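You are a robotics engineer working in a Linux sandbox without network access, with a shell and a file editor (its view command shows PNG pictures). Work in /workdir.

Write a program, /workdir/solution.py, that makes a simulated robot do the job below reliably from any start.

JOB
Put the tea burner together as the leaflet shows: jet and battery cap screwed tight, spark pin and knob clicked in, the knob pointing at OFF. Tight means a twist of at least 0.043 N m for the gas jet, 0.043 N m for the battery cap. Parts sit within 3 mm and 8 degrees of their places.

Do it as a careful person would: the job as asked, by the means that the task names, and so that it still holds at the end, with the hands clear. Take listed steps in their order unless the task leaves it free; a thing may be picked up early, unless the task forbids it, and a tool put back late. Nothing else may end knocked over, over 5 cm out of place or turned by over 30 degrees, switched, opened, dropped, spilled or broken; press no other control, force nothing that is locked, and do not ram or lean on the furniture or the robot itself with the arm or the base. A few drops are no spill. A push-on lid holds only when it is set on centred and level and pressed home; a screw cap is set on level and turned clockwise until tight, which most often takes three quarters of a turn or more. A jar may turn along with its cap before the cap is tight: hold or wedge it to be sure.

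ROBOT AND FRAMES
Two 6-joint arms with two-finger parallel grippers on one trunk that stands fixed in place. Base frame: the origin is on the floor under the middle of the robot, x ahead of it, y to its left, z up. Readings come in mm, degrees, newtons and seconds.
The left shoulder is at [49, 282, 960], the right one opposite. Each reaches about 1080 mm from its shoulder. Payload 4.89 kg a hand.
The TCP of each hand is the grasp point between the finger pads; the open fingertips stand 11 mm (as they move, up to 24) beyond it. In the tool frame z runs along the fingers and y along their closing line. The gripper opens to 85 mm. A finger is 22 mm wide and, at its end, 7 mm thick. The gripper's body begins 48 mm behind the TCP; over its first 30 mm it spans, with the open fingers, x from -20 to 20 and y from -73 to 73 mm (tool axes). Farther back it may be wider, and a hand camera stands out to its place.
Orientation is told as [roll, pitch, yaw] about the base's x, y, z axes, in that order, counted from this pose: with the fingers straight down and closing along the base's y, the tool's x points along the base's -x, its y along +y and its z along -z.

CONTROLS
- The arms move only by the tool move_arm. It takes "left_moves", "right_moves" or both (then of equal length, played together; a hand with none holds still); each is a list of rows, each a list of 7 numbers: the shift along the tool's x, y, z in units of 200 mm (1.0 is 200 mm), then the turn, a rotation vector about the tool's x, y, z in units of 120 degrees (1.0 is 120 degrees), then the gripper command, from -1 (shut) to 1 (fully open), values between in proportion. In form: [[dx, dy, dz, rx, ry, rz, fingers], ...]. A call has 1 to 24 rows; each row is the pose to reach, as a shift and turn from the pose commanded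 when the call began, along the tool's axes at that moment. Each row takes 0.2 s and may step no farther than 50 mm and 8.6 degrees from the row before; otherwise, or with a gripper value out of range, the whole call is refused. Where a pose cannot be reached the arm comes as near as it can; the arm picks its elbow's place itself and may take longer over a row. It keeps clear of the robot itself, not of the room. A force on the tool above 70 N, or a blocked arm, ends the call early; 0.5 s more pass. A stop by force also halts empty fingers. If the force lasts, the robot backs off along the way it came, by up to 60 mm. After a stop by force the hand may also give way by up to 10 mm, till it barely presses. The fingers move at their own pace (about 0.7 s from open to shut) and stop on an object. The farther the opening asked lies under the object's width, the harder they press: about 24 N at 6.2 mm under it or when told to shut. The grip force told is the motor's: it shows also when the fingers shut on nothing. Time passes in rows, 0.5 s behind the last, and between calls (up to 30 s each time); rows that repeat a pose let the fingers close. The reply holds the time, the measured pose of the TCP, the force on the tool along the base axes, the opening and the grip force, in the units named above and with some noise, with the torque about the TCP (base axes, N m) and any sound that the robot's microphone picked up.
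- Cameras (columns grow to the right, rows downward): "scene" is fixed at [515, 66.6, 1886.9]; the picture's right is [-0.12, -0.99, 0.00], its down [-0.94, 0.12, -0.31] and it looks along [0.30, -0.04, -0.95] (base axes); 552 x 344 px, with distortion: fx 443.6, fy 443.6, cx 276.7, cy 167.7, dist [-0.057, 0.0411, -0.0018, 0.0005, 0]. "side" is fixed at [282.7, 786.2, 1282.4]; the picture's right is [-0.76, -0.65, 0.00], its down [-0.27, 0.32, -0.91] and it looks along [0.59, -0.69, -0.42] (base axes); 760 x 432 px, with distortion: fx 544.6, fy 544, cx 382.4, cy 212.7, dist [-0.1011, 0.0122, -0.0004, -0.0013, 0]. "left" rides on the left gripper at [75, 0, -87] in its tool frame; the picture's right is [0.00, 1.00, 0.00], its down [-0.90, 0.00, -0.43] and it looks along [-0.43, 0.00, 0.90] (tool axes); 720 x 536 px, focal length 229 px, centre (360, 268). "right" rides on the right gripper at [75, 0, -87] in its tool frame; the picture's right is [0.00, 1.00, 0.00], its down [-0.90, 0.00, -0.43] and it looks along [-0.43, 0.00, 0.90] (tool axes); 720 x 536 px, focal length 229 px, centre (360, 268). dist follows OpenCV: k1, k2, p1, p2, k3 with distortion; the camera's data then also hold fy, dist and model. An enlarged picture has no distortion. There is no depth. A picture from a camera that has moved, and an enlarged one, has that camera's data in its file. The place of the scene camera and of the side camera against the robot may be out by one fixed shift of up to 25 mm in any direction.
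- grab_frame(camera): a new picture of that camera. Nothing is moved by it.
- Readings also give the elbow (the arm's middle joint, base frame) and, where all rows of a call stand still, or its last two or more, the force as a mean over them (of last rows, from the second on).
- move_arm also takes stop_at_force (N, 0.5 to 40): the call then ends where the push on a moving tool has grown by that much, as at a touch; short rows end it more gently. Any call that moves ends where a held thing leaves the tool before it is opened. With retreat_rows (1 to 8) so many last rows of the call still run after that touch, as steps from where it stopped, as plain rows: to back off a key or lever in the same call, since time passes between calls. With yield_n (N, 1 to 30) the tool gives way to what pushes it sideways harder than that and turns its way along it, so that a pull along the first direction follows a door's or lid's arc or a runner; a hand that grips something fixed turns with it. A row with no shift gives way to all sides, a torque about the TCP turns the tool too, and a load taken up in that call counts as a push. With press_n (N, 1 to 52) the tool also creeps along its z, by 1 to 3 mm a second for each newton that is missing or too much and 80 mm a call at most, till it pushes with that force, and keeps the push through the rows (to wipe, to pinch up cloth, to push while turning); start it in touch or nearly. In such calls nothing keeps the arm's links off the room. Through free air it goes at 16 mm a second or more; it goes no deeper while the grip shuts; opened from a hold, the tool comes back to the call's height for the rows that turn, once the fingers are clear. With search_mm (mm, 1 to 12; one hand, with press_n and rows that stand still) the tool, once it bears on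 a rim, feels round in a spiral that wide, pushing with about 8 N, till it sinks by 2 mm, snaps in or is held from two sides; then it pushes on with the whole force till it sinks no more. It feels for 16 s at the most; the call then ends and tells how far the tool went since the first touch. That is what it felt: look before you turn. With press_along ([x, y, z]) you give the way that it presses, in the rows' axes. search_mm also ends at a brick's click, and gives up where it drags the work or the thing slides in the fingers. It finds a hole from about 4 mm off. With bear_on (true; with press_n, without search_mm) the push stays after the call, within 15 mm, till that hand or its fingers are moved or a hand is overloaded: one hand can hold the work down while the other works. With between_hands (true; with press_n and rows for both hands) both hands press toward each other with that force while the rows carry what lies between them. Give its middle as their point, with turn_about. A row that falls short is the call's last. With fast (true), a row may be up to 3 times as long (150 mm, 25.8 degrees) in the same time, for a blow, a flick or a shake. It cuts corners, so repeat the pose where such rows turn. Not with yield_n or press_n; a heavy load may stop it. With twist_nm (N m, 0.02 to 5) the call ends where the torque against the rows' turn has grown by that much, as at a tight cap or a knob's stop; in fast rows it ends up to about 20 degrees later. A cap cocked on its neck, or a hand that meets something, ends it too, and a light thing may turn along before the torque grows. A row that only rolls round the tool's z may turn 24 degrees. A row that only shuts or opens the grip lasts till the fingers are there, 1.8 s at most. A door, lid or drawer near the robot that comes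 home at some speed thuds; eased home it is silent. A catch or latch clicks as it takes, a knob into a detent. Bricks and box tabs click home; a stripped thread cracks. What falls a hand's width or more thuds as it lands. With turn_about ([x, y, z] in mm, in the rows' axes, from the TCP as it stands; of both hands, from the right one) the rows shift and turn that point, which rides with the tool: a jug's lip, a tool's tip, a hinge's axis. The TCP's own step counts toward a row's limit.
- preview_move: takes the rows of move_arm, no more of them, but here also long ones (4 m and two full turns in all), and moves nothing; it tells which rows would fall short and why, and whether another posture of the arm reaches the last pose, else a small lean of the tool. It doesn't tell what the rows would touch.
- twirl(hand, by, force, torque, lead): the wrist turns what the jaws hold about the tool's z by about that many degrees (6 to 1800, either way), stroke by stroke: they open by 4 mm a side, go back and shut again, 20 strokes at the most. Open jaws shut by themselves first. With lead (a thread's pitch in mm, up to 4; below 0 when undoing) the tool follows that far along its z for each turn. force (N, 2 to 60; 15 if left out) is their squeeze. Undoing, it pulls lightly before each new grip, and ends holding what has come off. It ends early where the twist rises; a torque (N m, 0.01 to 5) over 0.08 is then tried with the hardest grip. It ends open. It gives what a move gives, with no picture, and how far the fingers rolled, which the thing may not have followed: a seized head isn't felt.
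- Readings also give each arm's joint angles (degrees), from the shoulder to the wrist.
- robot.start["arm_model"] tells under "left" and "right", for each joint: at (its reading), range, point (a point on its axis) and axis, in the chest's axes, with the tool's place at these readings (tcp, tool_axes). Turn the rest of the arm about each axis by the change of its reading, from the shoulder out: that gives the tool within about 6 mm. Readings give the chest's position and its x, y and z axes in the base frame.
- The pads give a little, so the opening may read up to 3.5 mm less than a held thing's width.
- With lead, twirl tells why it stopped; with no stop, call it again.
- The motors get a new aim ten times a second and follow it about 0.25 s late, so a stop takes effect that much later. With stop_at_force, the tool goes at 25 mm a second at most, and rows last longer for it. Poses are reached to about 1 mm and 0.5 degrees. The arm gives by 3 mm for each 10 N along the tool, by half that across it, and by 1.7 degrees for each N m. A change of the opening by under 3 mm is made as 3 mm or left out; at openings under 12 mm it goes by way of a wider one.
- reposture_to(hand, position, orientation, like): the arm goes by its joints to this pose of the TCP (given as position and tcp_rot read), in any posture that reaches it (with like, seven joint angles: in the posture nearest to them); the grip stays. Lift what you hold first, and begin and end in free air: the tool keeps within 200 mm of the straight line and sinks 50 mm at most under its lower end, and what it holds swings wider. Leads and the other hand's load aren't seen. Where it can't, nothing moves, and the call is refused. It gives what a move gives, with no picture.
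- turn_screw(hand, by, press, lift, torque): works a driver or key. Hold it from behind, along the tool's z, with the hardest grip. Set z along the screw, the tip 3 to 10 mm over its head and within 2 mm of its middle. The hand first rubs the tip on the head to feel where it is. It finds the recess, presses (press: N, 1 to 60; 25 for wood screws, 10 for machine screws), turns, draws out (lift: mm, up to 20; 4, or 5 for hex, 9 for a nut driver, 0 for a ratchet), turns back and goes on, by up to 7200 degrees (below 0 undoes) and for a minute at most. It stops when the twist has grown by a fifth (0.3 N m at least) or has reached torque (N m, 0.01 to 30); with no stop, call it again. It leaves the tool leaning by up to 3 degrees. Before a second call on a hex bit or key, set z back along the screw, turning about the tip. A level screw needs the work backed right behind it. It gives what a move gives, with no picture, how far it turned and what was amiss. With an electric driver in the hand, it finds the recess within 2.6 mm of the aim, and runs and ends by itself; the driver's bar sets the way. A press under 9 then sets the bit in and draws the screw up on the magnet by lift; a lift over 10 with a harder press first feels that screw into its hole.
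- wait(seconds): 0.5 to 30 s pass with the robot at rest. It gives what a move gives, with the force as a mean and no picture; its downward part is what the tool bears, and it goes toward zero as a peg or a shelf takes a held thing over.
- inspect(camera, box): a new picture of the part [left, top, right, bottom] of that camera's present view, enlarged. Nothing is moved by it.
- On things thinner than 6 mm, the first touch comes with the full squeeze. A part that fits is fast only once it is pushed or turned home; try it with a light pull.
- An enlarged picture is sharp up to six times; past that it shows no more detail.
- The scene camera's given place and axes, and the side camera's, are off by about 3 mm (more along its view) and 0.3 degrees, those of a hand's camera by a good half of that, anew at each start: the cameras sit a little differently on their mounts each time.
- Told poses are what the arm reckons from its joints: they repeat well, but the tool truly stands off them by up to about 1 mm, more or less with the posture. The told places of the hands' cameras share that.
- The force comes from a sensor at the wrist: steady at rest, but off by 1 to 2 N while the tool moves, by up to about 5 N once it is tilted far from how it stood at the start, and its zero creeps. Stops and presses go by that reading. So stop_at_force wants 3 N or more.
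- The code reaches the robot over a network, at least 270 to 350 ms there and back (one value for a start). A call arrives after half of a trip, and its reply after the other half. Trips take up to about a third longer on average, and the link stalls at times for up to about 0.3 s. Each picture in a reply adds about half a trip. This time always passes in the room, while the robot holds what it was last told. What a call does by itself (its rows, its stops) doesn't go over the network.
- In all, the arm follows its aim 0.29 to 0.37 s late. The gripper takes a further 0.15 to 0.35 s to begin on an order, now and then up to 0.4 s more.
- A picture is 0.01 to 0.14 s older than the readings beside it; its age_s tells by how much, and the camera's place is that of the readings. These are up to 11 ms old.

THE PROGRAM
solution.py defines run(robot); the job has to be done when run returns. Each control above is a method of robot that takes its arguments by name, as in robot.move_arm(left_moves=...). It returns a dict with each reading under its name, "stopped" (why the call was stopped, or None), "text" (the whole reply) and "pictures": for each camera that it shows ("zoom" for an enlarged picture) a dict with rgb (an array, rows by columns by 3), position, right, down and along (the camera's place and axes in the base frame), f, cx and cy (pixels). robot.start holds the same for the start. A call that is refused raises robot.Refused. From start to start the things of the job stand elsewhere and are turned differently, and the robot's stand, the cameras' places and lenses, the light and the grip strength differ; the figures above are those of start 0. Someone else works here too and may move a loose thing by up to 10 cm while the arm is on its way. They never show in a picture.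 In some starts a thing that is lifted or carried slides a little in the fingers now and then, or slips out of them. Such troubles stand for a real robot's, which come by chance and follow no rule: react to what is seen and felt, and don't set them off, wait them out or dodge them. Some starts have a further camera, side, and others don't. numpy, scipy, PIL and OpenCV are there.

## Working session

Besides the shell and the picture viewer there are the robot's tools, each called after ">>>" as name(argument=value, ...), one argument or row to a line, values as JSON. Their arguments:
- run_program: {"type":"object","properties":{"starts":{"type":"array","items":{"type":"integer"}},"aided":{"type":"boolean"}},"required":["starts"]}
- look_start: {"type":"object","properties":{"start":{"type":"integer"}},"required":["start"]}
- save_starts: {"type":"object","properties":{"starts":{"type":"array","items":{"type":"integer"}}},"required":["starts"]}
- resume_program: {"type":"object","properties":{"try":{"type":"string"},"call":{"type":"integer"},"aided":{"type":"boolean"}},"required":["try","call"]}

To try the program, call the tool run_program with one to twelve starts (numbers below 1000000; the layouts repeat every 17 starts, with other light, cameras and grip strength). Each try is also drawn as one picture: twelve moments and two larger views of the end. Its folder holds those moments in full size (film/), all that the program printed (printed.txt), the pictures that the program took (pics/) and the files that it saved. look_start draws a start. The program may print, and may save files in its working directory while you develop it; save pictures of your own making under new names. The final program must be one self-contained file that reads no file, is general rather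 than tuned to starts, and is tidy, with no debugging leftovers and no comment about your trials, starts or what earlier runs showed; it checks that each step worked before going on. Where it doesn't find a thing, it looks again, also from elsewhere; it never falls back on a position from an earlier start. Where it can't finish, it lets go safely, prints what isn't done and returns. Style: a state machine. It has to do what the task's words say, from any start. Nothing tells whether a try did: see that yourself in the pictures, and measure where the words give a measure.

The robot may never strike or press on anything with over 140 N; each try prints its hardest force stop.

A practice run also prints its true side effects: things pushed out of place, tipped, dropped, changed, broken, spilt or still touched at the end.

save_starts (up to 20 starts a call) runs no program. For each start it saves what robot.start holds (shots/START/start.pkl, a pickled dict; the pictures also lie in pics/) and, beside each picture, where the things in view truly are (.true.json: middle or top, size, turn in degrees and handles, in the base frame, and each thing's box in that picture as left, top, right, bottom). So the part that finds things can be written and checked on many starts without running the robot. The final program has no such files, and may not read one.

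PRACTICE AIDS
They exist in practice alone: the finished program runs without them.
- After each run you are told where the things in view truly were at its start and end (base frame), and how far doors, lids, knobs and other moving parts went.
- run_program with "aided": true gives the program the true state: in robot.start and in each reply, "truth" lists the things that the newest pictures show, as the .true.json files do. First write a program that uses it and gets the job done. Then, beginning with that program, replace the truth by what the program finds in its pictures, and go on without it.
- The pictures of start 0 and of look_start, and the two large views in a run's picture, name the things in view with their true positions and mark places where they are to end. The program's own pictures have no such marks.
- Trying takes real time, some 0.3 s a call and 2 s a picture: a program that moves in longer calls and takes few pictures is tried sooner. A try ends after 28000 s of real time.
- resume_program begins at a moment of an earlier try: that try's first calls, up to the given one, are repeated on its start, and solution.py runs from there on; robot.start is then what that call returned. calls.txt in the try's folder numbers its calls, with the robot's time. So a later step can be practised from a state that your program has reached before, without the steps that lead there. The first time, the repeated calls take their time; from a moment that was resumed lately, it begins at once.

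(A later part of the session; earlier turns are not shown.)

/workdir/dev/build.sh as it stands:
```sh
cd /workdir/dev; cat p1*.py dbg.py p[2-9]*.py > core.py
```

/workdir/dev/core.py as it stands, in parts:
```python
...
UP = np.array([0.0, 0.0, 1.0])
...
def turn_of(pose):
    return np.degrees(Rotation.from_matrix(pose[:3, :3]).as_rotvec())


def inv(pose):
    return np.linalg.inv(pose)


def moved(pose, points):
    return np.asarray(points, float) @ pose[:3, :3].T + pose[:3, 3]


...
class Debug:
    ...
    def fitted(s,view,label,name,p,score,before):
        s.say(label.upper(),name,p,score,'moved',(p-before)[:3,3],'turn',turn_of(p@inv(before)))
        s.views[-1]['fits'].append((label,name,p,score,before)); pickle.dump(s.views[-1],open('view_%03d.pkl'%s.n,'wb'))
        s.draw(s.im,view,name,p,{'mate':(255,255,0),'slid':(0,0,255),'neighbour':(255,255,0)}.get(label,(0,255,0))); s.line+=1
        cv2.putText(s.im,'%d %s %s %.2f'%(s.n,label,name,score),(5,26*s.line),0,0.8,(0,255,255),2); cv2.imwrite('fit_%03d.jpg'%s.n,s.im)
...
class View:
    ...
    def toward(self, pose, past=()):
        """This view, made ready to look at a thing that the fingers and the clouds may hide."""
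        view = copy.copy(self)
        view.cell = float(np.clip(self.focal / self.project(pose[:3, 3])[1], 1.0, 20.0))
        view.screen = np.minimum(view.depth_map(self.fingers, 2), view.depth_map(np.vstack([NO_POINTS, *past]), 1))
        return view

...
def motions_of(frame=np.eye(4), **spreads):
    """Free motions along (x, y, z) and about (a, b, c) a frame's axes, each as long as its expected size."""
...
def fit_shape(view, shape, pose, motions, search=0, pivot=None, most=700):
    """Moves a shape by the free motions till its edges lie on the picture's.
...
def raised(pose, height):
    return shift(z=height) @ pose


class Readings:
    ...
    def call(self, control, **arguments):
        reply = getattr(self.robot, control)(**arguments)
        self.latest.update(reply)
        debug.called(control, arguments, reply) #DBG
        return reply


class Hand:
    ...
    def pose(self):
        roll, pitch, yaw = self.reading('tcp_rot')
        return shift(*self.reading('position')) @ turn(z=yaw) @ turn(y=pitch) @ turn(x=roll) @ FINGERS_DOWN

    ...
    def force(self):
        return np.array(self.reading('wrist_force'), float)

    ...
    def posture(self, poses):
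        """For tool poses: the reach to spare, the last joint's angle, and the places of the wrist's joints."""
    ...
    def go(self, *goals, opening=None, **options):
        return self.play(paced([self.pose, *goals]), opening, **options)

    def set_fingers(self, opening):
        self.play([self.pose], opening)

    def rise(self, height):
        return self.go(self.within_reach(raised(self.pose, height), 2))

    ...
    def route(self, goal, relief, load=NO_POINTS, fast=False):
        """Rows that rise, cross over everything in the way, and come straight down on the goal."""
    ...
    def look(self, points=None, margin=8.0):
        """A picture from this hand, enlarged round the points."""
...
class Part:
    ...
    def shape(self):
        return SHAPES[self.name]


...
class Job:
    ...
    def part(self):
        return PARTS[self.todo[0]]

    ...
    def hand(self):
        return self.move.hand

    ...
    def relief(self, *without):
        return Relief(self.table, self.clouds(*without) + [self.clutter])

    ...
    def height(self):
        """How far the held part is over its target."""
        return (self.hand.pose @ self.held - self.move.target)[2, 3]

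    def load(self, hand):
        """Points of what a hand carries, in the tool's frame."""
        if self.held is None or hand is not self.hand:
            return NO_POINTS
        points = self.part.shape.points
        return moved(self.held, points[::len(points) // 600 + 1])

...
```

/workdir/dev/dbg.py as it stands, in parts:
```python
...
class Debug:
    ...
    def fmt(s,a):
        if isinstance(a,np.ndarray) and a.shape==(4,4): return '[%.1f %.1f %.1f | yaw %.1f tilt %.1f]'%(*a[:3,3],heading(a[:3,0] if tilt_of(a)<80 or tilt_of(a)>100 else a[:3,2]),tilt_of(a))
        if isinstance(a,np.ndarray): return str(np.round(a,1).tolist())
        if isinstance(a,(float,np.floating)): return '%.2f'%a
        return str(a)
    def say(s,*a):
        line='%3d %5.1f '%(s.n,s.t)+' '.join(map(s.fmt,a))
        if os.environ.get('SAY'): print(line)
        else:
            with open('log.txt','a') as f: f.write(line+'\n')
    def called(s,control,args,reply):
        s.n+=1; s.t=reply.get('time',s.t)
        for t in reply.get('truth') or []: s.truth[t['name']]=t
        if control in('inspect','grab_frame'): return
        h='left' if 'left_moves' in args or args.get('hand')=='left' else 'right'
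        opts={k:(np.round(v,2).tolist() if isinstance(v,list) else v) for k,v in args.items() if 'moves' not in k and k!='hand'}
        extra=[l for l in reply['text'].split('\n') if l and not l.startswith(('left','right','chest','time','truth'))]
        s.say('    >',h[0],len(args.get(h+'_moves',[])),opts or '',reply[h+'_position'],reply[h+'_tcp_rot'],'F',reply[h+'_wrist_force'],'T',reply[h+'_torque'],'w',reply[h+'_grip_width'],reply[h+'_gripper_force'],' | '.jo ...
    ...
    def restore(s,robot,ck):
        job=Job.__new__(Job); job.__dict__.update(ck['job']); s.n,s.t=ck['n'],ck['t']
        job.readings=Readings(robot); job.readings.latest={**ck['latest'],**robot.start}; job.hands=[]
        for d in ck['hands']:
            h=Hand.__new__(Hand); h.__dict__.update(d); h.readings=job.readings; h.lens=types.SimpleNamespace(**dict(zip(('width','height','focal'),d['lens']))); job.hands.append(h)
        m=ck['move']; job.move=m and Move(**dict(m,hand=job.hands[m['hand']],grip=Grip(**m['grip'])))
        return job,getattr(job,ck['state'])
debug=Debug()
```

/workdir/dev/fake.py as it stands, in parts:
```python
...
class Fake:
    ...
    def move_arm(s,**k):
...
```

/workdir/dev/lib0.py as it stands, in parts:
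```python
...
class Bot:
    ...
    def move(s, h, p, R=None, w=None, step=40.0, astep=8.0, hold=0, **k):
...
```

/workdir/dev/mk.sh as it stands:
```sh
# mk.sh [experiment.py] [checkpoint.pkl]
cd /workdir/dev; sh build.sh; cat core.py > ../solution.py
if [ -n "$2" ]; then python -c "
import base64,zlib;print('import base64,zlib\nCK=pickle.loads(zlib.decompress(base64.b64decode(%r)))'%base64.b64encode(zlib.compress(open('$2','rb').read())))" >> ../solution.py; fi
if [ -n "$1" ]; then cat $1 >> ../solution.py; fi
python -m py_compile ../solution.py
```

```bash
cd /workdir/dev && cat mont.py; cd ../runs; python ../dev/mont.py /tmp/m.png 2 720 0 013_start13/fit_068.jpg 013_start13/fit_072.jpg 013_start13/fit_082.jpg 013_start13/fit_088.jpg; for s in 12 16 2; do echo == $s; n=$(grep -n "PLAN spark pin" 013_start$s/log.txt | head -1 | awk '{print $2}'); python ../dev/lg.py 013_start$s $n $((n+19)) -v | cut -c1-250; done
```

```text
import sys,glob,cv2,numpy as np
def mont(files,out,cols=3,w=None,rot=False,label=True):
    ims=[]
    for f in files:
        im=cv2.imread(f) if isinstance(f,str) else f
        if rot: im=im[::-1,::-1].copy()
        if w: im=cv2.resize(im,(w,int(im.shape[0]*w/im.shape[1])),interpolation=cv2.INTER_AREA if w<im.shape[1] else cv2.INTER_CUBIC)
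        if label and isinstance(f,str): cv2.putText(im,f.split('/')[-1][:-4],(3,14),0,0.5,(0,255,255),1)
        ims.append(im)
    H=max(i.shape[0] for i in ims);W=max(i.shape[1] for i in ims)
    rows=(len(ims)+cols-1)//cols
    M=np.zeros((rows*H,cols*W,3),np.uint8)
    for k,i in enumerate(ims): M[k//cols*H:k//cols*H+i.shape[0],k%cols*W:k%cols*W+i.shape[1]]=i
    cv2.imwrite(out,M)
if __name__=='__main__':
    out,cols,w,rot=sys.argv[1:5]
    mont(sys.argv[5:],out,int(cols),int(w),int(rot))
== 12
59 CHECK drip ring [880.7 -70.5 808.3 y -3.1 t 0.1] 0.64 moved [0.8 -0.2 -1.2] turn [-0.0 -0.1 0.9]
59 PLAN spark pin left final w 10 26 pick [770.7 205.7 763.9 y -98.9 t 126.0] spare 179 roll -61 place [896.4 -71.4 845.5 y 176.0 t 144.0] spare 65 roll -17
60 > r 8 {fast: True} [469.9 -399.7 979.0] [0.0 -0.1 0.2] F [0.9 0.5 -0.3] T [-0.08 0.11 -0.02] w 84.70 0.00
61 > l 8 {fast: True} [770.2 205.9 794.5] [0.3 53.9 81.3] F [1.3 1.3 -0.2] T [-0.04 0.08 -0.12] w 26.00 0.20
62 SEEN spark pin [764.9 169.7 744.5 y 80.9 t 90.0] 0.86 moved [-0.4 -1.7 0.0] turn [0.0 0.0 -0.1]
62 NEIGHBOUR battery [675.8 -25.4 739.5 y 0.0 t 0.0] 0.00 moved [0.0 0.0 0.0] turn [0.0 0.0 0.0]
62 NEIGHBOUR gas knob [968.0 148.9 739.5 y 91.6 t 0.0] 0.00 moved [0.0 0.0 0.0] turn [0.0 0.0 0.0]
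62 NEIGHBOUR battery cap [905.5 118.1 739.5 y 0.0 t 0.0] 0.00 moved [0.0 0.0 0.0] turn [0.0 0.0 0.0]
62 NEIGHBOUR knob collar [697.6 -429.6 739.5 y 0.0 t 0.0] 0.00 moved [0.0 0.0 0.0] turn [0.0 0.0 0.0]
62 NEIGHBOUR flame ring [791.3 -260.1 739.5 y 0.0 t 0.0] 0.00 moved [0.0 0.0 0.0] turn [0.0 0.0 0.0]
62 NEIGHBOUR block [724.8 129.8 739.5 y -0.2 t 0.0] 0.57 moved [-1.9 -1.2 0.0] turn [0.0 0.0 0.0]
62 NEIGHBOUR burner cup [947.7 -271.6 739.5 y 0.0 t 0.0] 0.00 moved [0.0 0.0 0.0] turn [0.0 0.0 0.0]
62 NEIGHBOUR burner cap [697.3 -298.6 739.5 y 0.0 t 0.0] 0.00 moved [0.0 0.0 0.0] turn [0.0 0.0 0.0]
62 NEIGHBOUR pan support [977.6 347.9 739.5 y 35.7 t 0.0] 0.00 moved [0.0 0.0 0.0] turn [0.0 0.0 0.0]
62 NEIGHBOUR trivet [780.7 356.2 739.5 y 17.9 t 0.0] 0.00 moved [0.0 0.0 0.0] turn [0.0 0.0 -0.0]
63 > l 1 {stop_at_force: 8} [770.3 203.5 763.6] [0.2 53.9 81.2] F [0.3 1.0 0.5] T [-0.12 0.02 -0.05] w 26.00 0.10
64 > l 1  [770.2 203.6 763.8] [-0.6 53.9 80.5] F [0.6 1.4 0.0] T [-0.14 0.07 -0.05] w 10.10 33.80
65 > l 20  [896.8 -71.2 863.9] [-0.2 -35.8 -3.7] F [0.2 -1.4 2.0] T [0.18 0.21 0.11] w 10.10 34.20
66 HELD spark pin [915.9 -72.5 829.4 y -3.6 t 0.6] 0.86 moved [-0.1 0.0 -0.2] turn [-0.2 -0.7 0.2]
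66 MATE body [881.0 -70.5 739.8 y -4.2 t 0.0] 0.76 moved [1.1 -0.2 0.3] turn [0.0 0.0 -0.2]
67 > l 1  [898.2 -71.2 858.1] [-0.2 -35.3 -4.2] F [0.8 -1.6 1.9] T [0.2 0.26 0.14] w 10.10 33.80
68 > l 12 {stop_at_force: 5} [898.2 -71.7 853.5] [0.5 -35.3 -5.1] F [0.9 -1.1 2.9] T [0.21 0.29 0.12] w 10.10 34.20 stopped in row 5 : touchs line as far along as the tool got
68 LOWERED True height 8.03 off [0.1 0.2]
69 > l 3 {press_n: 8 search_mm: 4 } [898.7 -70.2 846.7] [-1.1 -36.4 -5.8] F [-4.9 -3.9 9.3] T [0.17 0.4 0.09] w 10.10 34.00 went: [0.6 1.5 -5.2]
69 SEARCHED height 1.60 off [1.1 0.3]
70 > l 3 {press_n: 30 search_mm: 2 } [898.6 -70.4 845.0] [-1.0 -37.0 -5.3] F [1.8 -3.3 10.0] T [0.16 0.07 0.09] w 9.70 33.70 went: [-0.3 -0.3 -1.9]
70 PRESSED height 0.10 time: 212.9
71 > l 3  [898.6 -70.4 845.0] [-1.0 -37.0 -5.2] F [1.8 -3.1 9.8] T [0.11 0.06 0.06] w 9.70 33.70
72 > l 3  [898.5 -70.1 845.0] [-1.3 -37.2 -5.7] F [2.5 -3.9 8.6] T [0.15 0.04 0.09] w 9.70 34.00
72 PULLED 9.80 8.60 0.18
73 > l 1  [898.5 -70.2 844.9] [-1.2 -37.2 -5.7] F [1.9 -2.1 10.3] T [0.21 0.05 0.15] w 9.70 33.70
74 > l 1  [898.3 -70.2 844.2] [-1.2 -37.3 -5.7] F [0.5 -0.6 1.7] T [0.08 0.22 0.03] w 25.60 0.10
75 > l 2  [898.1 -70.4 883.6] [-0.5 -36.2 -6.0] F [0.6 -1.7 1.6] T [0.23 0.21 0.12] w 25.60 0.00
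76 CHECK spark pin [921.5 -71.2 811.7 y -4.1 t 3.2] 0.33 moved [4.6 2.0 0.9] turn [-2.8 -1.6 -0.0]
76 PLAN burner cup right final w 58 74 pick [946.2 -271.6 780.3 y -180.0 t 174.0] spare 51 roll 0 place [879.6 -70.8 853.3 y -169.2 t 174.0] spare 50 roll 3
77 > l 13 {fast: True} [471.9 401.3 976.6] [-0.3 -0.3 -0.3] F [0.1 0.3 0.2] T [-0.05 -0.01 -0.01] w 85.10 0.00
78 > r 9 {fast: True} [946.1 -271.6 809.8] [-0.1 -6.1 -0.1] F [0.4 0.4 -0.2] T [-0.08 0.05 0.0] w 73.90 0.00
== 16
64 CHECK drip ring [898.0 -44.3 808.6 y 3.6 t 0.1] 0.67 moved [1.1 -0.3 -1.2] turn [0.1 0.1 -0.0]
64 PLAN spark pin left final w 10 26 pick [782.6 196.7 766.0 y -70.7 t 135.0] spare 257 roll -108 place [911.7 -43.1 843.3 y -176.4 t 135.0] spare 73 roll -21
65 > r 9 {fast: True} [470.6 -400.5 980.7] [0.1 -0.2 0.1] F [0.1 0.1 -0.8] T [-0.02 0.02 -0.02] w 85.20 0.10
66 > l 9 {fast: True} [782.0 196.5 795.8] [0.0 45.0 108.9] F [-1.7 -0.6 0.5] T [0.05 -0.19 0.15] w 26.40 0.30
67 SEEN spark pin [794.0 164.8 744.8 y 109.3 t 90.0] 0.85 moved [0.8 -1.5 0.0] turn [-0.0 0.0 0.0]
67 NEIGHBOUR block [773.9 129.3 739.8 y -0.1 t 0.0] 0.60 moved [-0.2 -1.5 0.0] turn [0.0 0.0 -0.1]
68 > l 1 {stop_at_force: 8} [783.6 195.7 765.7] [-0.1 45.0 109.4] F [-1.0 -2.1 0.9] T [0.23 -0.11 0.13] w 26.40 0.20
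69 > l 1  [783.6 195.7 765.8] [-0.2 45.0 109.4] F [-1.1 -1.9 1.1] T [0.24 -0.12 0.13] w 9.90 24.60
70 > l 22  [912.5 -43.8 863.1] [0.1 -44.8 3.7] F [-0.6 -0.2 0.6] T [-0.02 -0.01 -0.01] w 9.90 25.00
71 HELD spark pin [934.2 -42.3 830.7 y 3.9 t 0.2] 0.74 moved [0.9 0.1 0.2] turn [-0.0 -0.1 0.2]
71 MATE body [896.7 -44.0 739.8 y 3.4 t 0.0] 0.85 moved [-0.3 -0.0 0.0] turn [0.0 0.0 -0.2]
72 > l 1  [910.6 -42.8 856.1] [0.1 -44.8 3.2] F [0.4 -1.5 1.5] T [0.11 0.21 0.15] w 9.90 24.90
73 > l 12 {stop_at_force: 5} [911.0 -42.9 848.4] [-0.2 -45.7 3.1] F [0.5 -0.5 2.4] T [0.01 0.04 0.01] w 9.90 25.20 stopped in row 9 : touchs line as far along as the tool got
73 LOWERED True height 5.22 off [0.6 0.1]
74 > l 3 {press_n: 8 search_mm: 4 } [918.5 -41.9 841.0] [-0.6 -46.0 1.2] F [-1.9 -0.6 7.9] T [0.08 -0.03 0.16] w 9.60 25.30 went: [7.5 1.0 -7.5]
74 SEARCHED height -2.06 off [8.3 0.1]
75 > l 3 {press_n: 30 search_mm: 2 } [917.8 -41.0 841.1] [-0.9 -45.9 0.2] F [-3.2 -3.2 9.3] T [-0.08 0.08 0.02] w 9.90 25.20 went: [-0.6 0.8 0.1]
75 PRESSED height -2.00 time: 213.0
76 > l 3  [917.8 -41.0 841.1] [-0.9 -45.9 0.1] F [-3.3 -3.2 9.6] T [-0.05 0.12 0.04] w 9.90 25.00
77 > l 3  [917.8 -41.2 841.1] [-0.7 -45.9 0.2] F [-2.9 -4.4 6.9] T [-0.07 0.15 -0.01] w 9.90 25.10
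77 PULLED 9.60 6.90 -2.00
78 > l 1  [917.7 -41.1 841.1] [-0.7 -46.0 0.3] F [-3.7 -4.1 9.2] T [-0.05 0.09 0.01] w 9.90 24.70
79 > l 1  [917.7 -41.1 841.1] [-0.8 -46.1 0.3] F [-0.1 -1.3 0.8] T [0.08 0.07 0.1] w 26.00 0.00
80 > l 2  [919.1 -39.1 880.6] [-0.1 -45.8 0.4] F [-0.2 -1.3 -0.5] T [0.1 -0.08 0.09] w 26.00 0.10
81 CHECK spark pin [937.8 -41.3 809.4 y 3.4 t 1.2] 0.40 moved [5.2 0.6 -1.7] turn [-1.1 0.5 0.0]
81 PLAN burner cup right final w 58 74 pick [1019.3 -250.8 782.0 y -165.0 t 162.0] spare 22 roll -13 place [892.0 -45.6 855.0 y -161.6 t 162.0] spare 78 roll -2
82 > l 13 {fast: True} [470.7 399.9 979.2] [-0.2 0.1 -0.2] F [0.8 -1.8 0.0] T [0.27 0.1 -0.02] w 85.20 0.10
83 > r 10 {fast: True} [1019.1 -251.2 812.5] [-0.1 -18.1 14.9] F [-0.7 -0.5 1.1] T [0.02 -0.07 -0.02] w 74.40 0.00
== 2
52 CHECK drip ring [861.1 50.3 808.9 y 0.1 t 0.1] 0.68 moved [1.0 0.4 -0.8] turn [-0.1 -0.1 0.0]
52 PLAN spark pin right final w 10 26 pick [656.6 168.3 764.1 y -41.4 t 126.0] spare 78 roll -89 place [876.6 50.0 845.7 y -179.9 t 144.0] spare 89 roll 20
53 > r 11 {fast: True} [668.7 157.0 852.5] [-9.8 49.8 126.7] F [1.9 -0.2 -1.6] T [-0.13 0.01 -0.02] w 26.10 0.00
54 SEEN spark pin [681.3 147.3 744.7 y 138.5 t 90.0] 0.79 moved [-1.4 1.9 0.0] turn [-0.0 -0.0 -0.1]
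54 NEIGHBOUR burner cup [902.3 -140.6 739.7 y 0.0 t 0.0] 0.00 moved [0.0 0.0 0.0] turn [0.0 0.0 0.0]
54 NEIGHBOUR trivet [697.0 429.7 739.7 y 9.5 t 0.0] 0.00 moved [0.0 0.0 0.0] turn [0.0 0.0 -0.0]
54 NEIGHBOUR battery [668.6 78.0 739.7 y 0.0 t 0.0] 0.00 moved [0.0 0.0 0.0] turn [0.0 0.0 0.0]
54 NEIGHBOUR burner cap [737.6 -301.8 739.7 y 0.0 t 0.0] 0.00 moved [0.0 0.0 0.0] turn [0.0 0.0 0.0]
54 NEIGHBOUR flame ring [797.2 -133.8 739.7 y 0.0 t 0.0] 0.00 moved [0.0 0.0 0.0] turn [0.0 0.0 0.0]
54 NEIGHBOUR gas knob [950.6 210.6 739.7 y -9.5 t 0.0] 0.00 moved [0.0 0.0 0.0] turn [0.0 0.0 0.0]
54 NEIGHBOUR pan support [901.2 446.2 739.7 y 93.7 t 0.0] 0.00 moved [0.0 0.0 0.0] turn [0.0 0.0 -0.0]
54 NEIGHBOUR battery cap [885.5 259.2 739.7 y 0.0 t 0.0] 0.00 moved [0.0 0.0 0.0] turn [0.0 0.0 0.0]
54 NEIGHBOUR block [726.0 228.4 739.7 y 0.3 t 0.0] 0.00 moved [0.0 0.0 0.0] turn [0.0 0.0 0.0]
54 NEIGHBOUR knob collar [1000.5 -119.6 739.7 y 0.0 t 0.0] 0.00 moved [0.0 0.0 0.0] turn [0.0 0.0 0.0]
55 > r 3 {stop_at_force: 8} [655.5 169.2 765.2] [0.2 54.0 138.9] F [2.2 0.0 -1.7] T [-0.17 0.02 -0.07] w 26.10 0.00
56 > r 1  [655.5 169.3 764.8] [0.3 53.9 138.9] F [2.4 0.1 -1.8] T [-0.18 0.02 -0.1] w 9.90 36.50
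57 > r 24  [655.4 169.4 799.9] [0.4 53.9 139.0] F [1.9 0.4 -2.3] T [-0.23 -0.05 -0.09] w 9.90 36.80
58 > r 19  [875.9 49.4 864.7] [0.2 -36.2 -0.2] F [2.1 0.3 -0.8] T [-0.08 0.18 0.05] w 9.90 37.40
59 HELD spark pin [895.4 50.0 831.6 y -0.0 t 7.4] 0.72 moved [-0.7 0.6 0.7] turn [1.9 7.3 -0.1]
59 SLID spark pin [885.4 50.0 833.4 y -0.1 t 28.0] 0.85 moved [-10.8 0.6 2.6] turn [1.7 28.2 -0.4]
59 MATE body [856.1 50.4 739.7 y 0.1 t 0.0] 0.10 moved [-3.9 0.4 -0.0] turn [0.0 0.0 -0.1]
59 SETBACK spark pin the body was not where it had been -> survey
60 > r 13  [780.5 -249.6 1165.3] [-0.1 -10.0 0.1] F [0.7 0.3 0.1] T [-0.07 0.1 0.01] w 9.90 36.70
61 > l 7 {fast: True} [780.2 250.1 1163.9] [0.1 -9.9 -0.3] F [0.7 -0.5 0.1] T [0.07 0.12 0.04] w 85.30 0.00
63 body [0.06 0.02 0.0]
63 body [0.06 0.02 0.0]
63 body [0.06 0.02 0.0]
63 SURVEY
63 SETBACK spark pin the body was not found -> survey
64 > l 3 {fast: True} [780.4 130.0 1165.8] [0.1 -9.9 0.2] F [-0.2 0.1 0.7] T [0.0 0.0 0.04] w 85.30 0.00
65 > r 4  [779.5 -129.5 1165.0] [-0.1 -10.0 0.1] F [0.6 -0.4 -0.1] T [0.04 0.06 0.03] w 9.90 37.30
67 body [0.05 0.01 0.0]
67 body [0.05 0.01 0.0]
67 body [0.05 0.01 0.0]
67 SURVEY
67 SETBACK spark pin the body was not found -> survey
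68 > r 7  [780.3 -390.7 1164.5] [-0.1 -10.0 0.1] F [0.8 0.2 -0.5] T [-0.05 0.1 0.01] w 9.90 36.80
69 > l 5 {fast: True} [779.5 391.0 1163.9] [-0.1 -10.0 0.3] F [0.5 -0.5 -0.1] T [0.07 0.08 0.03] w 85.30 0.10
71 body [0.07 0.05 0.0]
71 body [0.07 0.05 0.0]
71 body [0.07 0.05 0.0]
71 SURVEY
71 SETBACK spark pin the body was not found -> survey
```

View /tmp/m.png

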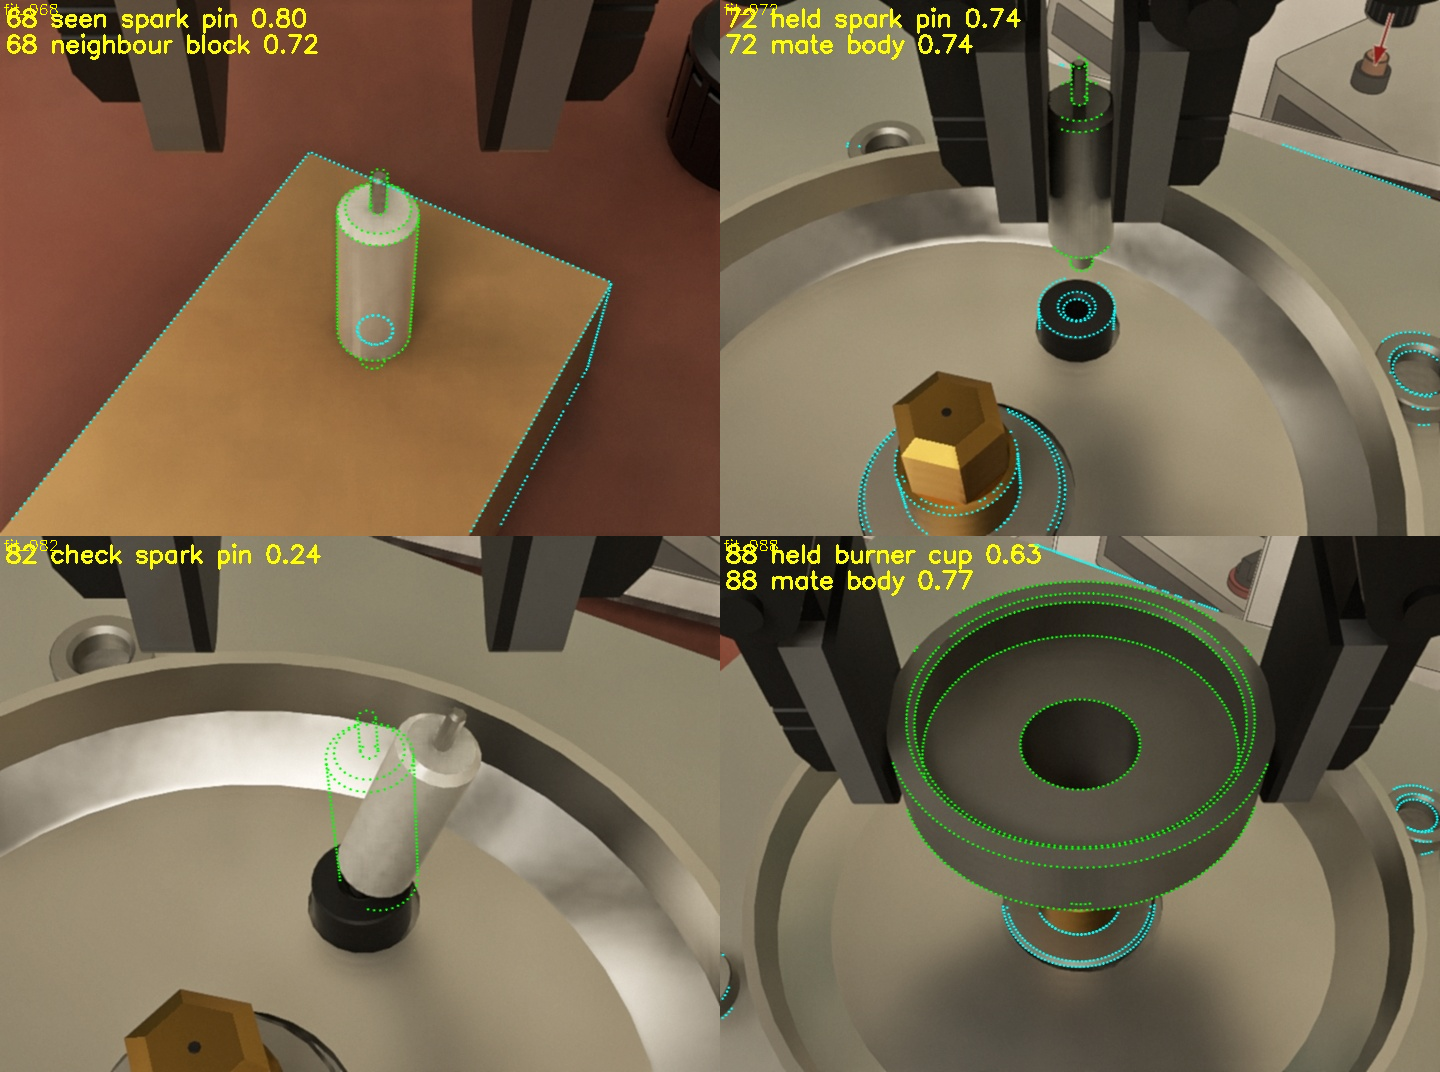

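```bash
cd /workdir/runs; ls 013_start2/film; sed -n 52,60p 013_start2/calls.txt | cut -c1-200; grep -E "^ (53|55|57|58) " 013_start2/log.txt | cut -c1-30; python ../dev/mont.py /tmp/m.png 2 700 0 $(ls 013_start2/film/* | sed -n 7,9p) 013_start2/fit_054.jpg
```

```text
00_0s.png
01_31s.png
02_43s.png
03_62s.png
04_75s.png
05_94s.png
06_107s.png
07_131s.png
08_149s.png
09_178s.png
10_203s.png
11_240s.png
52 139.2 s inspect
53 143.3 s move_arm
54 143.6 s inspect
55 148.7 s move_arm
56 150.3 s move_arm
57 151.5 s move_arm
58 156.2 s move_arm
59 156.5 s inspect
60 160.4 s move_arm
 53 143.3     > r 11 {'fast': 
 55 148.7     > r 3 {'stop_at_
 57 151.5     > r 24  [655.4, 
 58 156.2     > r 19  [875.9, 
 58 156.2 == sight
```

View /tmp/m.png

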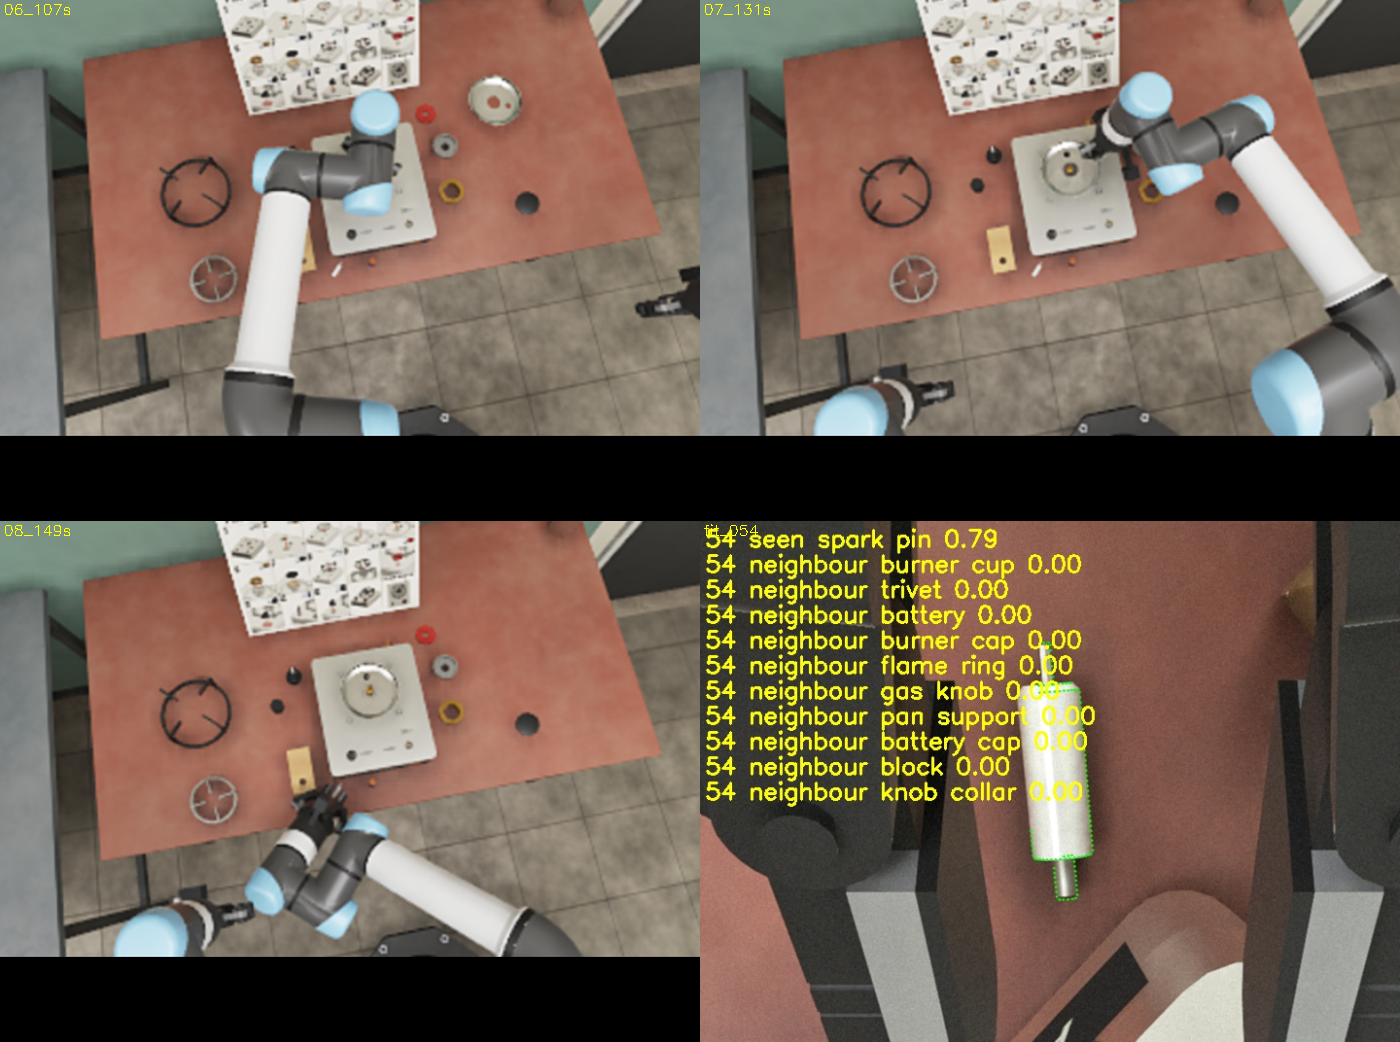

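```bash
cd /workdir/dev && python - <<'EOF'
s=open('dbg.py').read()
s=s.replace("""if l and not l.startswith(('left','right','chest','time','truth'))]""","""if l and not l.startswith(('left_','right_','chest','time','truth')) and 'joints allow a turn' not in l]""")
s=s.replace("""        h='left' if""","""        if control=='preview_move': return s.say('    preview',reply['text'][:600].replace('\\n',' | '))
        h='left' if""")
open('dbg.py','w').write(s)
EOF
cat > x6.py <<'EOF'
def run(robot):
    job,state=debug.restore(robot,CK); hand=job.hand; move=job.move
    r=hand.route(raised(move.target, 19.5) @ inv(job.held), job.relief(), job.load(hand))
    print(len(r)); [print(debug.fmt(p),hand.posture(p)[:2]) for p in r[:8]]
    rows=[[*map(float, s[:3, 3] / 200), *map(float, turn_of(s) / 120), -1] for s in [inv(hand.pose)@p for p in r[:24]]]
    print(robot.preview_move(right_moves=rows))
    print(robot.move_arm(right_moves=rows)['text'])
EOF
ls ../runs/013_start2/ck_05*; sh mk.sh x6.py ../runs/013_start2/ck_056.pkl
```

```text
../runs/013_start2/ck_051.pkl
../runs/013_start2/ck_052.pkl
../runs/013_start2/ck_054.pkl
../runs/013_start2/ck_056.pkl
../runs/013_start2/ck_058.pkl
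../runs/013_start2/ck_059.pkl
```

>>> resume_program(
  try="013_start2",
  call=56,
)

```text
start 2: the program ran to its end; ended at 152 s after 2 calls; force stops 0; side effects: stove spark is still touched; picture: runs/014_start2/film.png
truly, at the start (base frame, mm): tea burner body middle [838.0, 50.0, 785.0], turned -90.0 degrees; drip ring middle [1001.0, -291.0, 748.0], turned 156.0 degrees; burner cup middle [902.0, -140.0, 756.0], turned -32.0 degrees; flame ring middle [796.0, -133.0, 748.0], turned -128.0 degrees; burner cap middle [737.0, -301.0, 746.0], turned 66.0 degrees; pan support middle [902.0, 448.0, 772.0], turned -177.0 degrees; tea pan trivet middle [697.0, 433.0, 750.0], turned -171.0 degrees; knob collar middle [1000.0, -119.0, 744.0], turned 45.0 degrees; battery middle [667.0, 80.0, 765.0], turned -176.0 degrees; gas jet middle [667.0, -122.0, 746.0], turned -8.0 degrees; spark pin middle [667.0, 160.0, 745.0], turned 138.0 degrees; gas knob middle [952.0, 211.0, 753.0], turned -92.0 degrees; battery cap middle [885.0, 260.0, 752.0], turned 108.0 degrees; parts block middle [725.0, 230.0, 751.0], turned -90.0 degrees
truly, at the end (base frame, mm): tea burner body middle [838.0, 50.0, 785.0], turned -90.0 degrees; drip ring middle [860.0, 50.0, 818.0], turned -90.0 degrees; burner cup middle [902.0, -140.0, 756.0], turned -32.0 degrees; flame ring middle [796.0, -133.0, 748.0], turned -128.0 degrees; burner cap middle [737.0, -301.0, 746.0], turned 66.0 degrees; pan support middle [902.0, 448.0, 772.0], turned -177.0 degrees; tea pan trivet middle [697.0, 433.0, 750.0], turned -171.0 degrees; knob collar middle [1000.0, -119.0, 744.0], turned 45.0 degrees; battery middle [667.0, 80.0, 765.0], turned -176.0 degrees; gas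 jet middle [860.0, 50.0, 829.0], turned 164.0 degrees; spark pin middle [666.0, 160.0, 781.0], turned 47.0 degrees; gas knob middle [952.0, 211.0, 753.0], turned -92.0 degrees; battery cap middle [885.0, 260.0, 752.0], turned 108.0 degrees; parts block middle [725.0, 230.0, 751.0], turned -90.0 degrees
26
[655.4 169.4 806.9 | yaw -41.1 tilt 126.1] (np.float64(79.9814208234643), np.float64(-89.54423159299341))
[655.4 169.4 848.8 | yaw -41.1 tilt 126.1] (np.float64(79.32249299048135), np.float64(-89.54423159299084))
[655.4 169.4 848.8 | yaw -41.1 tilt 126.1] (np.float64(79.32249299048135), np.float64(-89.54423159299084))
[666.4 163.4 854.3 | yaw -53.2 tilt 127.4] (np.float64(82.99301600666081), np.float64(-85.22330899722013))
[677.5 157.4 859.7 | yaw -63.9 tilt 128.7] (np.float64(86.20604610394514), np.float64(-80.73639485035996))
[688.5 151.5 862.9 | yaw -72.9 tilt 130.0] (np.float64(89.08517431947678), np.float64(-76.0759772991594))
[699.6 145.5 864.4 | yaw -80.6 tilt 131.3] (np.float64(91.64353293910494), np.float64(-71.24926642210097))
[710.6 139.5 866.0 | yaw -87.1 tilt 132.5] (np.float64(93.86096858879125), np.float64(-66.27843653327992))
{'stopped': None, 'text': 'right hand would fall short: row 1, 2, 3, 4, 5 (row 1: the arm would meet the other arm; short by 7.0 mm and 0.0 degrees; another posture of the arm reaches the last pose)', 'right hand would fall short': 'row 1, 2, 3, 4, 5 (row 1: the arm would meet the other arm; short by 7.0 mm and 0.0 degrees; another posture of the arm reaches the last pose)', 'pictures': {}}
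time: 151.8
left_position: [469.3, 398.3, 980.2]
left_tcp_rot: [0.1, 0.0, 0.0]
left_wrist_force: [0.1, -0.9, 0.2]
left_torque: [0.12, 0.02, 0.01]
left_grip_width: 85.3
left_gripper_force: 0.1
left_joint angles: [-16.0, -9.7, 0.0, 123.3, 113.5, 90.1, -16.0]
left_elbow: [-7.1, 392.8, 1378.9]
right_position: [655.3, 169.4, 799.8]
right_tcp_rot: [0.4, 53.9, 138.9]
right_wrist_force: [2.6, 0.4, -2.3]
right_torque: [-0.24, -0.01, -0.12]
right_grip_width: 9.9
right_gripper_force: 37.0
right_joint angles: [48.9, 66.8, 0.0, 51.1, 117.4, 143.9, -89.5]
right_elbow: [311.0, -120.9, 1127.0]
right hand out of reach, approached as far as the arm can: row 1 (row 1: the arm would meet the other arm; short by 7.0 mm and 0.0 degrees)
right joints allow a turn about the tool's z of: [260.0, -80.0]
chest position: [0.0, -0.1, 959.8]
chest axes: [[1.0, 0.0, 0.0], [0.0, 1.0, 0.0], [0.0, 0.0, 1.0]]
```

```bash
cd /workdir/dev && cat > x7.py <<'EOF'
def run(robot):
    job,state=debug.restore(robot,CK); hand=job.hand; move=job.move; part=job.part
    tool=move.target@inv(job.held); hand.go(raised(tool,12)); hand.go(raised(tool,8.5))
    def raw(d,n=2,**k):
        v=np.array(d)@hand.pose[:3,:3]; r=job.readings.call('move_arm',**{hand.name+'_moves':[[*map(float,v/200),0,0,0,-1]]*n},**k)
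        print('h %.2f'%job.height(),(hand.pose@job.held-move.target)[:2,3].round(1),hand.force,hand.opening,r.get('heard'),r['stopped'],[x for x in r if 'heard' in x]); return r
    def pic():
        view=hand.look(moved(move.target,part.shape.points[::20]),12); e=hand.pose@job.held
        p,s=fit_shape(view.toward(e),part.shape,e,motions_of(hand.pose,x=4,z=4,b=10,y=.5,a=3),3); debug.fitted(view,'held',part.name,p,s,e); print('   seen',debug.fmt(inv(move.target)@p),s)
    z=hand.pose[:3,2]; d=(np.eye(3)+np.outer(z,z))@-UP; d/=-d[2]
    pic()
    for k in range(18):
        r=raw(-UP*1.0 if hand.force[2]<3 else d*1.0,3)
        if k%4==3: pic()
        if 'heard' in r['text'] or hand.force[2]>33: break
    pic(); raw(-UP*0,3)
    for k in range(8): 
        raw(UP*1.0,3)
        if hand.force[2]<-3: break
    hand.set_fingers(26); hand.rise(40); pic()
EOF
sh mk.sh x7.py ../runs/013_start13/ck_072.pkl
```

```text
(no output)
```

>>> resume_program(
  try="013_start13",
  call=72,
)

```text
start 13: the program ran to its end; ended at 223 s after 31 calls; force stops 0; side effects: none; picture: runs/015_start13/film.png
truly, at the start (base frame, mm): tea burner body middle [858.0, -20.0, 785.0], turned -93.0 degrees; drip ring middle [1041.0, -381.0, 748.0], turned 166.0 degrees; burner cup middle [783.0, -239.0, 756.0], turned -155.0 degrees; flame ring middle [786.0, -347.0, 748.0], turned 13.0 degrees; burner cap middle [893.0, -203.0, 746.0], turned 95.0 degrees; pan support middle [874.0, 352.0, 772.0], turned 166.0 degrees; tea pan trivet middle [688.0, 341.0, 750.0], turned 81.0 degrees; knob collar middle [863.0, -466.0, 744.0], turned -69.0 degrees; battery middle [654.0, 105.0, 765.0], turned -110.0 degrees; gas jet middle [676.0, -2.0, 746.0],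 turned 124.0 degrees; spark pin middle [765.0, 195.0, 774.0], turned -86.0 degrees; gas knob middle [982.0, 202.0, 753.0], turned -80.0 degrees; battery cap middle [850.0, 170.0, 752.0], turned -29.0 degrees; parts block middle [740.0, 193.0, 751.0], turned -86.0 degrees
truly, at the end (base frame, mm): tea burner body middle [858.0, -20.0, 785.0], turned -93.0 degrees; drip ring middle [880.0, -22.0, 818.0], turned -92.0 degrees; burner cup middle [783.0, -239.0, 756.0], turned -155.0 degrees; flame ring middle [786.0, -347.0, 748.0], turned 13.0 degrees; burner cap middle [893.0, -203.0, 746.0], turned 95.0 degrees; pan support middle [874.0, 352.0, 772.0], turned 166.0 degrees; tea pan trivet middle [688.0, 341.0, 750.0], turned 81.0 degrees; knob collar middle [863.0, -466.0, 744.0], turned -69.0 degrees; battery middle [654.0, 105.0, 765.0], turned -110.0 degrees; gas jet middle [880.0, -21.0, 829.0], turned -108.0 degrees; spark pin middle [917.0, -23.0, 831.0], turned -94.0 degrees; gas knob middle [982.0, 202.0, 753.0], turned -80.0 degrees; battery cap middle [850.0, 170.0, 752.0], turned -29.0 degrees; leaflet middle [1148.0, -39.0, 873.0], turned -85.0 degrees; parts block middle [740.0, 193.0, 751.0], turned -86.0 degrees
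   seen [0.4 0.8 8.0 | yaw -0.0 tilt 0.6] 0.8916053597002827
h 7.64 [0.3 0.3] [ 0.5 -1.1  1.1] 10.0 None None []
h 7.04 [0.4 0.1] [ 0.7 -0.6  1.5] 10.0 None None []
h 5.94 [0.3 0.2] [ 0.4 -0.6  2.9] 10.0 None None []
h 5.54 [0.4 0.2] [ 0.  -0.5  3.6] 10.0 None None []
   seen [0.4 0.2 5.0 | yaw 0.0 tilt 1.4] 0.9260590377297133
h 5.44 [0.4 0.1] [ 0.1 -0.6  4.1] 10.0 None None []
h 5.34 [0.3 0.2] [-0.5 -2.5  5.7] 10.0 None None []
h 4.94 [0.4 0.1] [-0.8 -0.8  6.3] 10.0 None None []
h 4.64 [0.6 0.1] [-1.4 -2.6  8.1] 10.0 None None []
   seen [0.5 0.0 4.2 | yaw -0.0 tilt 1.0] 0.895297301344377
h 4.54 [0.6 0. ] [-1.2 -2.8  8.6] 10.0 None None []
h 3.74 [0.5 0. ] [-1.7 -3.1  8.8] 10.0 None None []
h 3.34 [0.5 0.1] [-2.1 -3.4 10.2] 10.0 None None []
h 2.94 [0.5 0.1] [-2.6 -3.4 11.2] 10.0 None None []
   seen [0.5 -0.0 1.7 | yaw 0.0 tilt 2.7] 0.7935047404712394
h -0.36 [0.4 0. ] [-2.1 -3.3  8.2] 10.0 snap None ['heard']
   seen [0.5 0.1 -0.7 | yaw -0.0 tilt 0.8] 0.8578051994399982
h -0.36 [0.4 0.1] [-2.2 -3.3  8. ] 10.0 None None []
h -0.36 [0.5 0. ] [-1.5 -3.1  5.8] 10.0 None None []
h -0.36 [0.5 0. ] [-1.3 -3.   4.1] 10.0 None None []
h -0.27 [0.4 0.1] [-0.7 -2.9  2.4] 10.0 None None []
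h -0.27 [0.4 0.1] [-0.7 -3.   0.9] 10.0 None None []
h -0.27 [0.4 0.1] [ 0.1 -2.7 -0.8] 10.0 None None []
h -0.28 [0.4 0.1] [ 0.5 -3.1 -2.1] 10.0 None None []
h -0.18 [0.4 0.1] [ 0.7 -2.8 -3.7] 10.0 None None []
   seen [5.4 -1.2 43.0 | yaw 0.0 tilt 14.4] 0.14573945831053176
```

```bash
cd /workdir/dev && sed -i 's/hand.set_fingers(26); hand.rise(40); pic()/hand.set_fingers(26); hand.rise(40)/; s/    for k in range(18):/    for k in range(26):/' x7.py; sh mk.sh x7.py ../runs/013_start16/ck_071.pkl
```

```text
(no output)
```

>>> resume_program(
  try="013_start16",
  call=71,
)

```text
start 16: the program ran to its end; ended at 223 s after 36 calls; force stops 0; side effects: none; picture: runs/016_start16/film.png
truly, at the start (base frame, mm): tea burner body middle [875.0, -45.0, 785.0], turned -86.0 degrees; drip ring middle [947.0, -401.0, 748.0], turned -68.0 degrees; burner cup middle [1026.0, -248.0, 756.0], turned 170.0 degrees; flame ring middle [907.0, -233.0, 748.0], turned 30.0 degrees; burner cap middle [813.0, -261.0, 746.0], turned 165.0 degrees; pan support middle [1058.0, 340.0, 772.0], turned 13.0 degrees; tea pan trivet middle [820.0, 403.0, 750.0], turned 129.0 degrees; knob collar middle [823.0, -538.0, 744.0], turned -55.0 degrees; battery middle [685.0, 244.0, 765.0], turned -179.0 degrees; gas jet middle [739.0, -197.0, 746.0], turned 174.0 degrees; spark pin middle [788.0, 184.0, 745.0], turned 109.0 degrees; gas knob middle [966.0, 190.0, 753.0], turned -50.0 degrees; battery cap middle [926.0, 122.0, 752.0], turned 127.0 degrees; parts block middle [775.0, 130.0, 751.0], turned -90.0 degrees
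truly, at the end (base frame, mm): tea burner body middle [874.0, -45.0, 785.0], turned -86.0 degrees; drip ring middle [897.0, -44.0, 818.0], turned -86.0 degrees; burner cup middle [1026.0, -248.0, 756.0], turned 170.0 degrees; flame ring middle [907.0, -233.0, 748.0], turned 30.0 degrees; burner cap middle [813.0, -261.0, 746.0], turned 165.0 degrees; pan support middle [1058.0, 340.0, 772.0], turned 13.0 degrees; tea pan trivet middle [820.0, 403.0, 750.0], turned 129.0 degrees; knob collar middle [823.0, -538.0, 744.0], turned -55.0 degrees; battery middle [685.0, 244.0, 765.0], turned -179.0 degrees; gas jet middle [897.0, -44.0, 829.0], turned -176.0 degrees; spark pin middle [934.0, -41.0, 831.0], turned 176.0 degrees; gas knob middle [966.0, 190.0, 753.0], turned -50.0 degrees; battery cap middle [926.0, 122.0, 752.0], turned 127.0 degrees; parts block middle [775.0, 130.0, 751.0], turned -90.0 degrees; leaflet middle [1227.0, -69.0, 873.0], turned -86.0 degrees
   seen [7.7 -0.9 8.4 | yaw -1.0 tilt 0.8] 0.5772136645963043
h 7.43 [ 0.1 -0.4] [-0.1 -1.   1. ] 9.9 None None []
h 7.00 [ 0.3 -0.1] [0.2 0.1 2.2] 9.9 None None []
h 6.37 [ 0.5 -0.1] [ 0.3 -0.5  2.3] 9.9 None None []
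h 5.90 [ 0.5 -0.1] [ 0.5 -0.8  3.2] 9.9 None None []
   seen [-2.6 -0.2 5.9 | yaw -0.3 tilt 2.0] 0.4803186207483128
h 5.44 [ 0.6 -0.1] [ 0.5 -1.2  4.1] 9.9 None None []
h 5.30 [ 0.6 -0.1] [-1.8  1.1  4.9] 9.9 None None []
h 5.40 [ 0.8 -0.3] [-3.3  0.9  6.1] 9.9 None None []
h 4.58 [ 1.2 -0.3] [-2.4 -0.3  7.9] 9.9 None None []
   seen [6.1 -0.7 4.5 | yaw -0.6 tilt 0.6] 0.5240108186603509
h 4.52 [ 1.9 -0.2] [-2.5  1.4  8.4] 9.9 None None []
h 3.56 [ 1.9 -0.2] [-0.9  0.5  8.5] 9.9 None None []
h 3.56 [ 1.9 -0.2] [-0.4  0.3  8.9] 9.9 None None []
h 3.26 [ 2.9 -0.2] [-1.   1.   9.3] 9.9 None None []
   seen [17.0 0.1 3.2 | yaw 1.0 tilt 0.9] 0.4577372337400494
h 3.00 [ 2.9 -0.2] [-0.5  0.9 10.3] 9.9 None None []
h 2.34 [4.2 0.1] [-1.4  2.2 11.8] 9.9 None None []
h 2.24 [4.3 0.1] [-1.   1.4 11.8] 9.9 None None []
h 1.92 [4.7 0.2] [-0.3  1.5 13.2] 9.9 None None []
   seen [-1.5 -0.2 2.7 | yaw -0.6 tilt 13.6] 0.3195366402525576
h -0.72 [4.9 0.2] [-0.3  1.1 11.8] 9.9 snap None ['heard']
   seen [-4.8 0.3 0.5 | yaw 0.6 tilt 14.9] 0.44975640018396473
h -0.72 [4.9 0.2] [ 0.   1.1 11.7] 9.9 None None []
h -0.72 [4.9 0.2] [1.2 1.2 9.1] 9.9 None None []
h -0.76 [4.8 0.2] [1.4 0.8 8.4] 9.9 None None []
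h -0.78 [4.7 0.2] [-0.1  0.5  6.9] 9.9 None None []
h -0.78 [4.5 0.3] [1.7 0.6 5.4] 9.9 None None []
h -0.76 [4.4 0.3] [ 0.4 -0.2  4.2] 9.9 None None []
h -0.80 [4.4 0.3] [-1.5  1.5  2.9] 9.9 None None []
h -0.73 [4.4 0.3] [ 0.  -0.2  0.7] 9.9 None None []
h -0.73 [4.4 0.3] [-0.2 -0.2  0.5] 9.9 None None []
```

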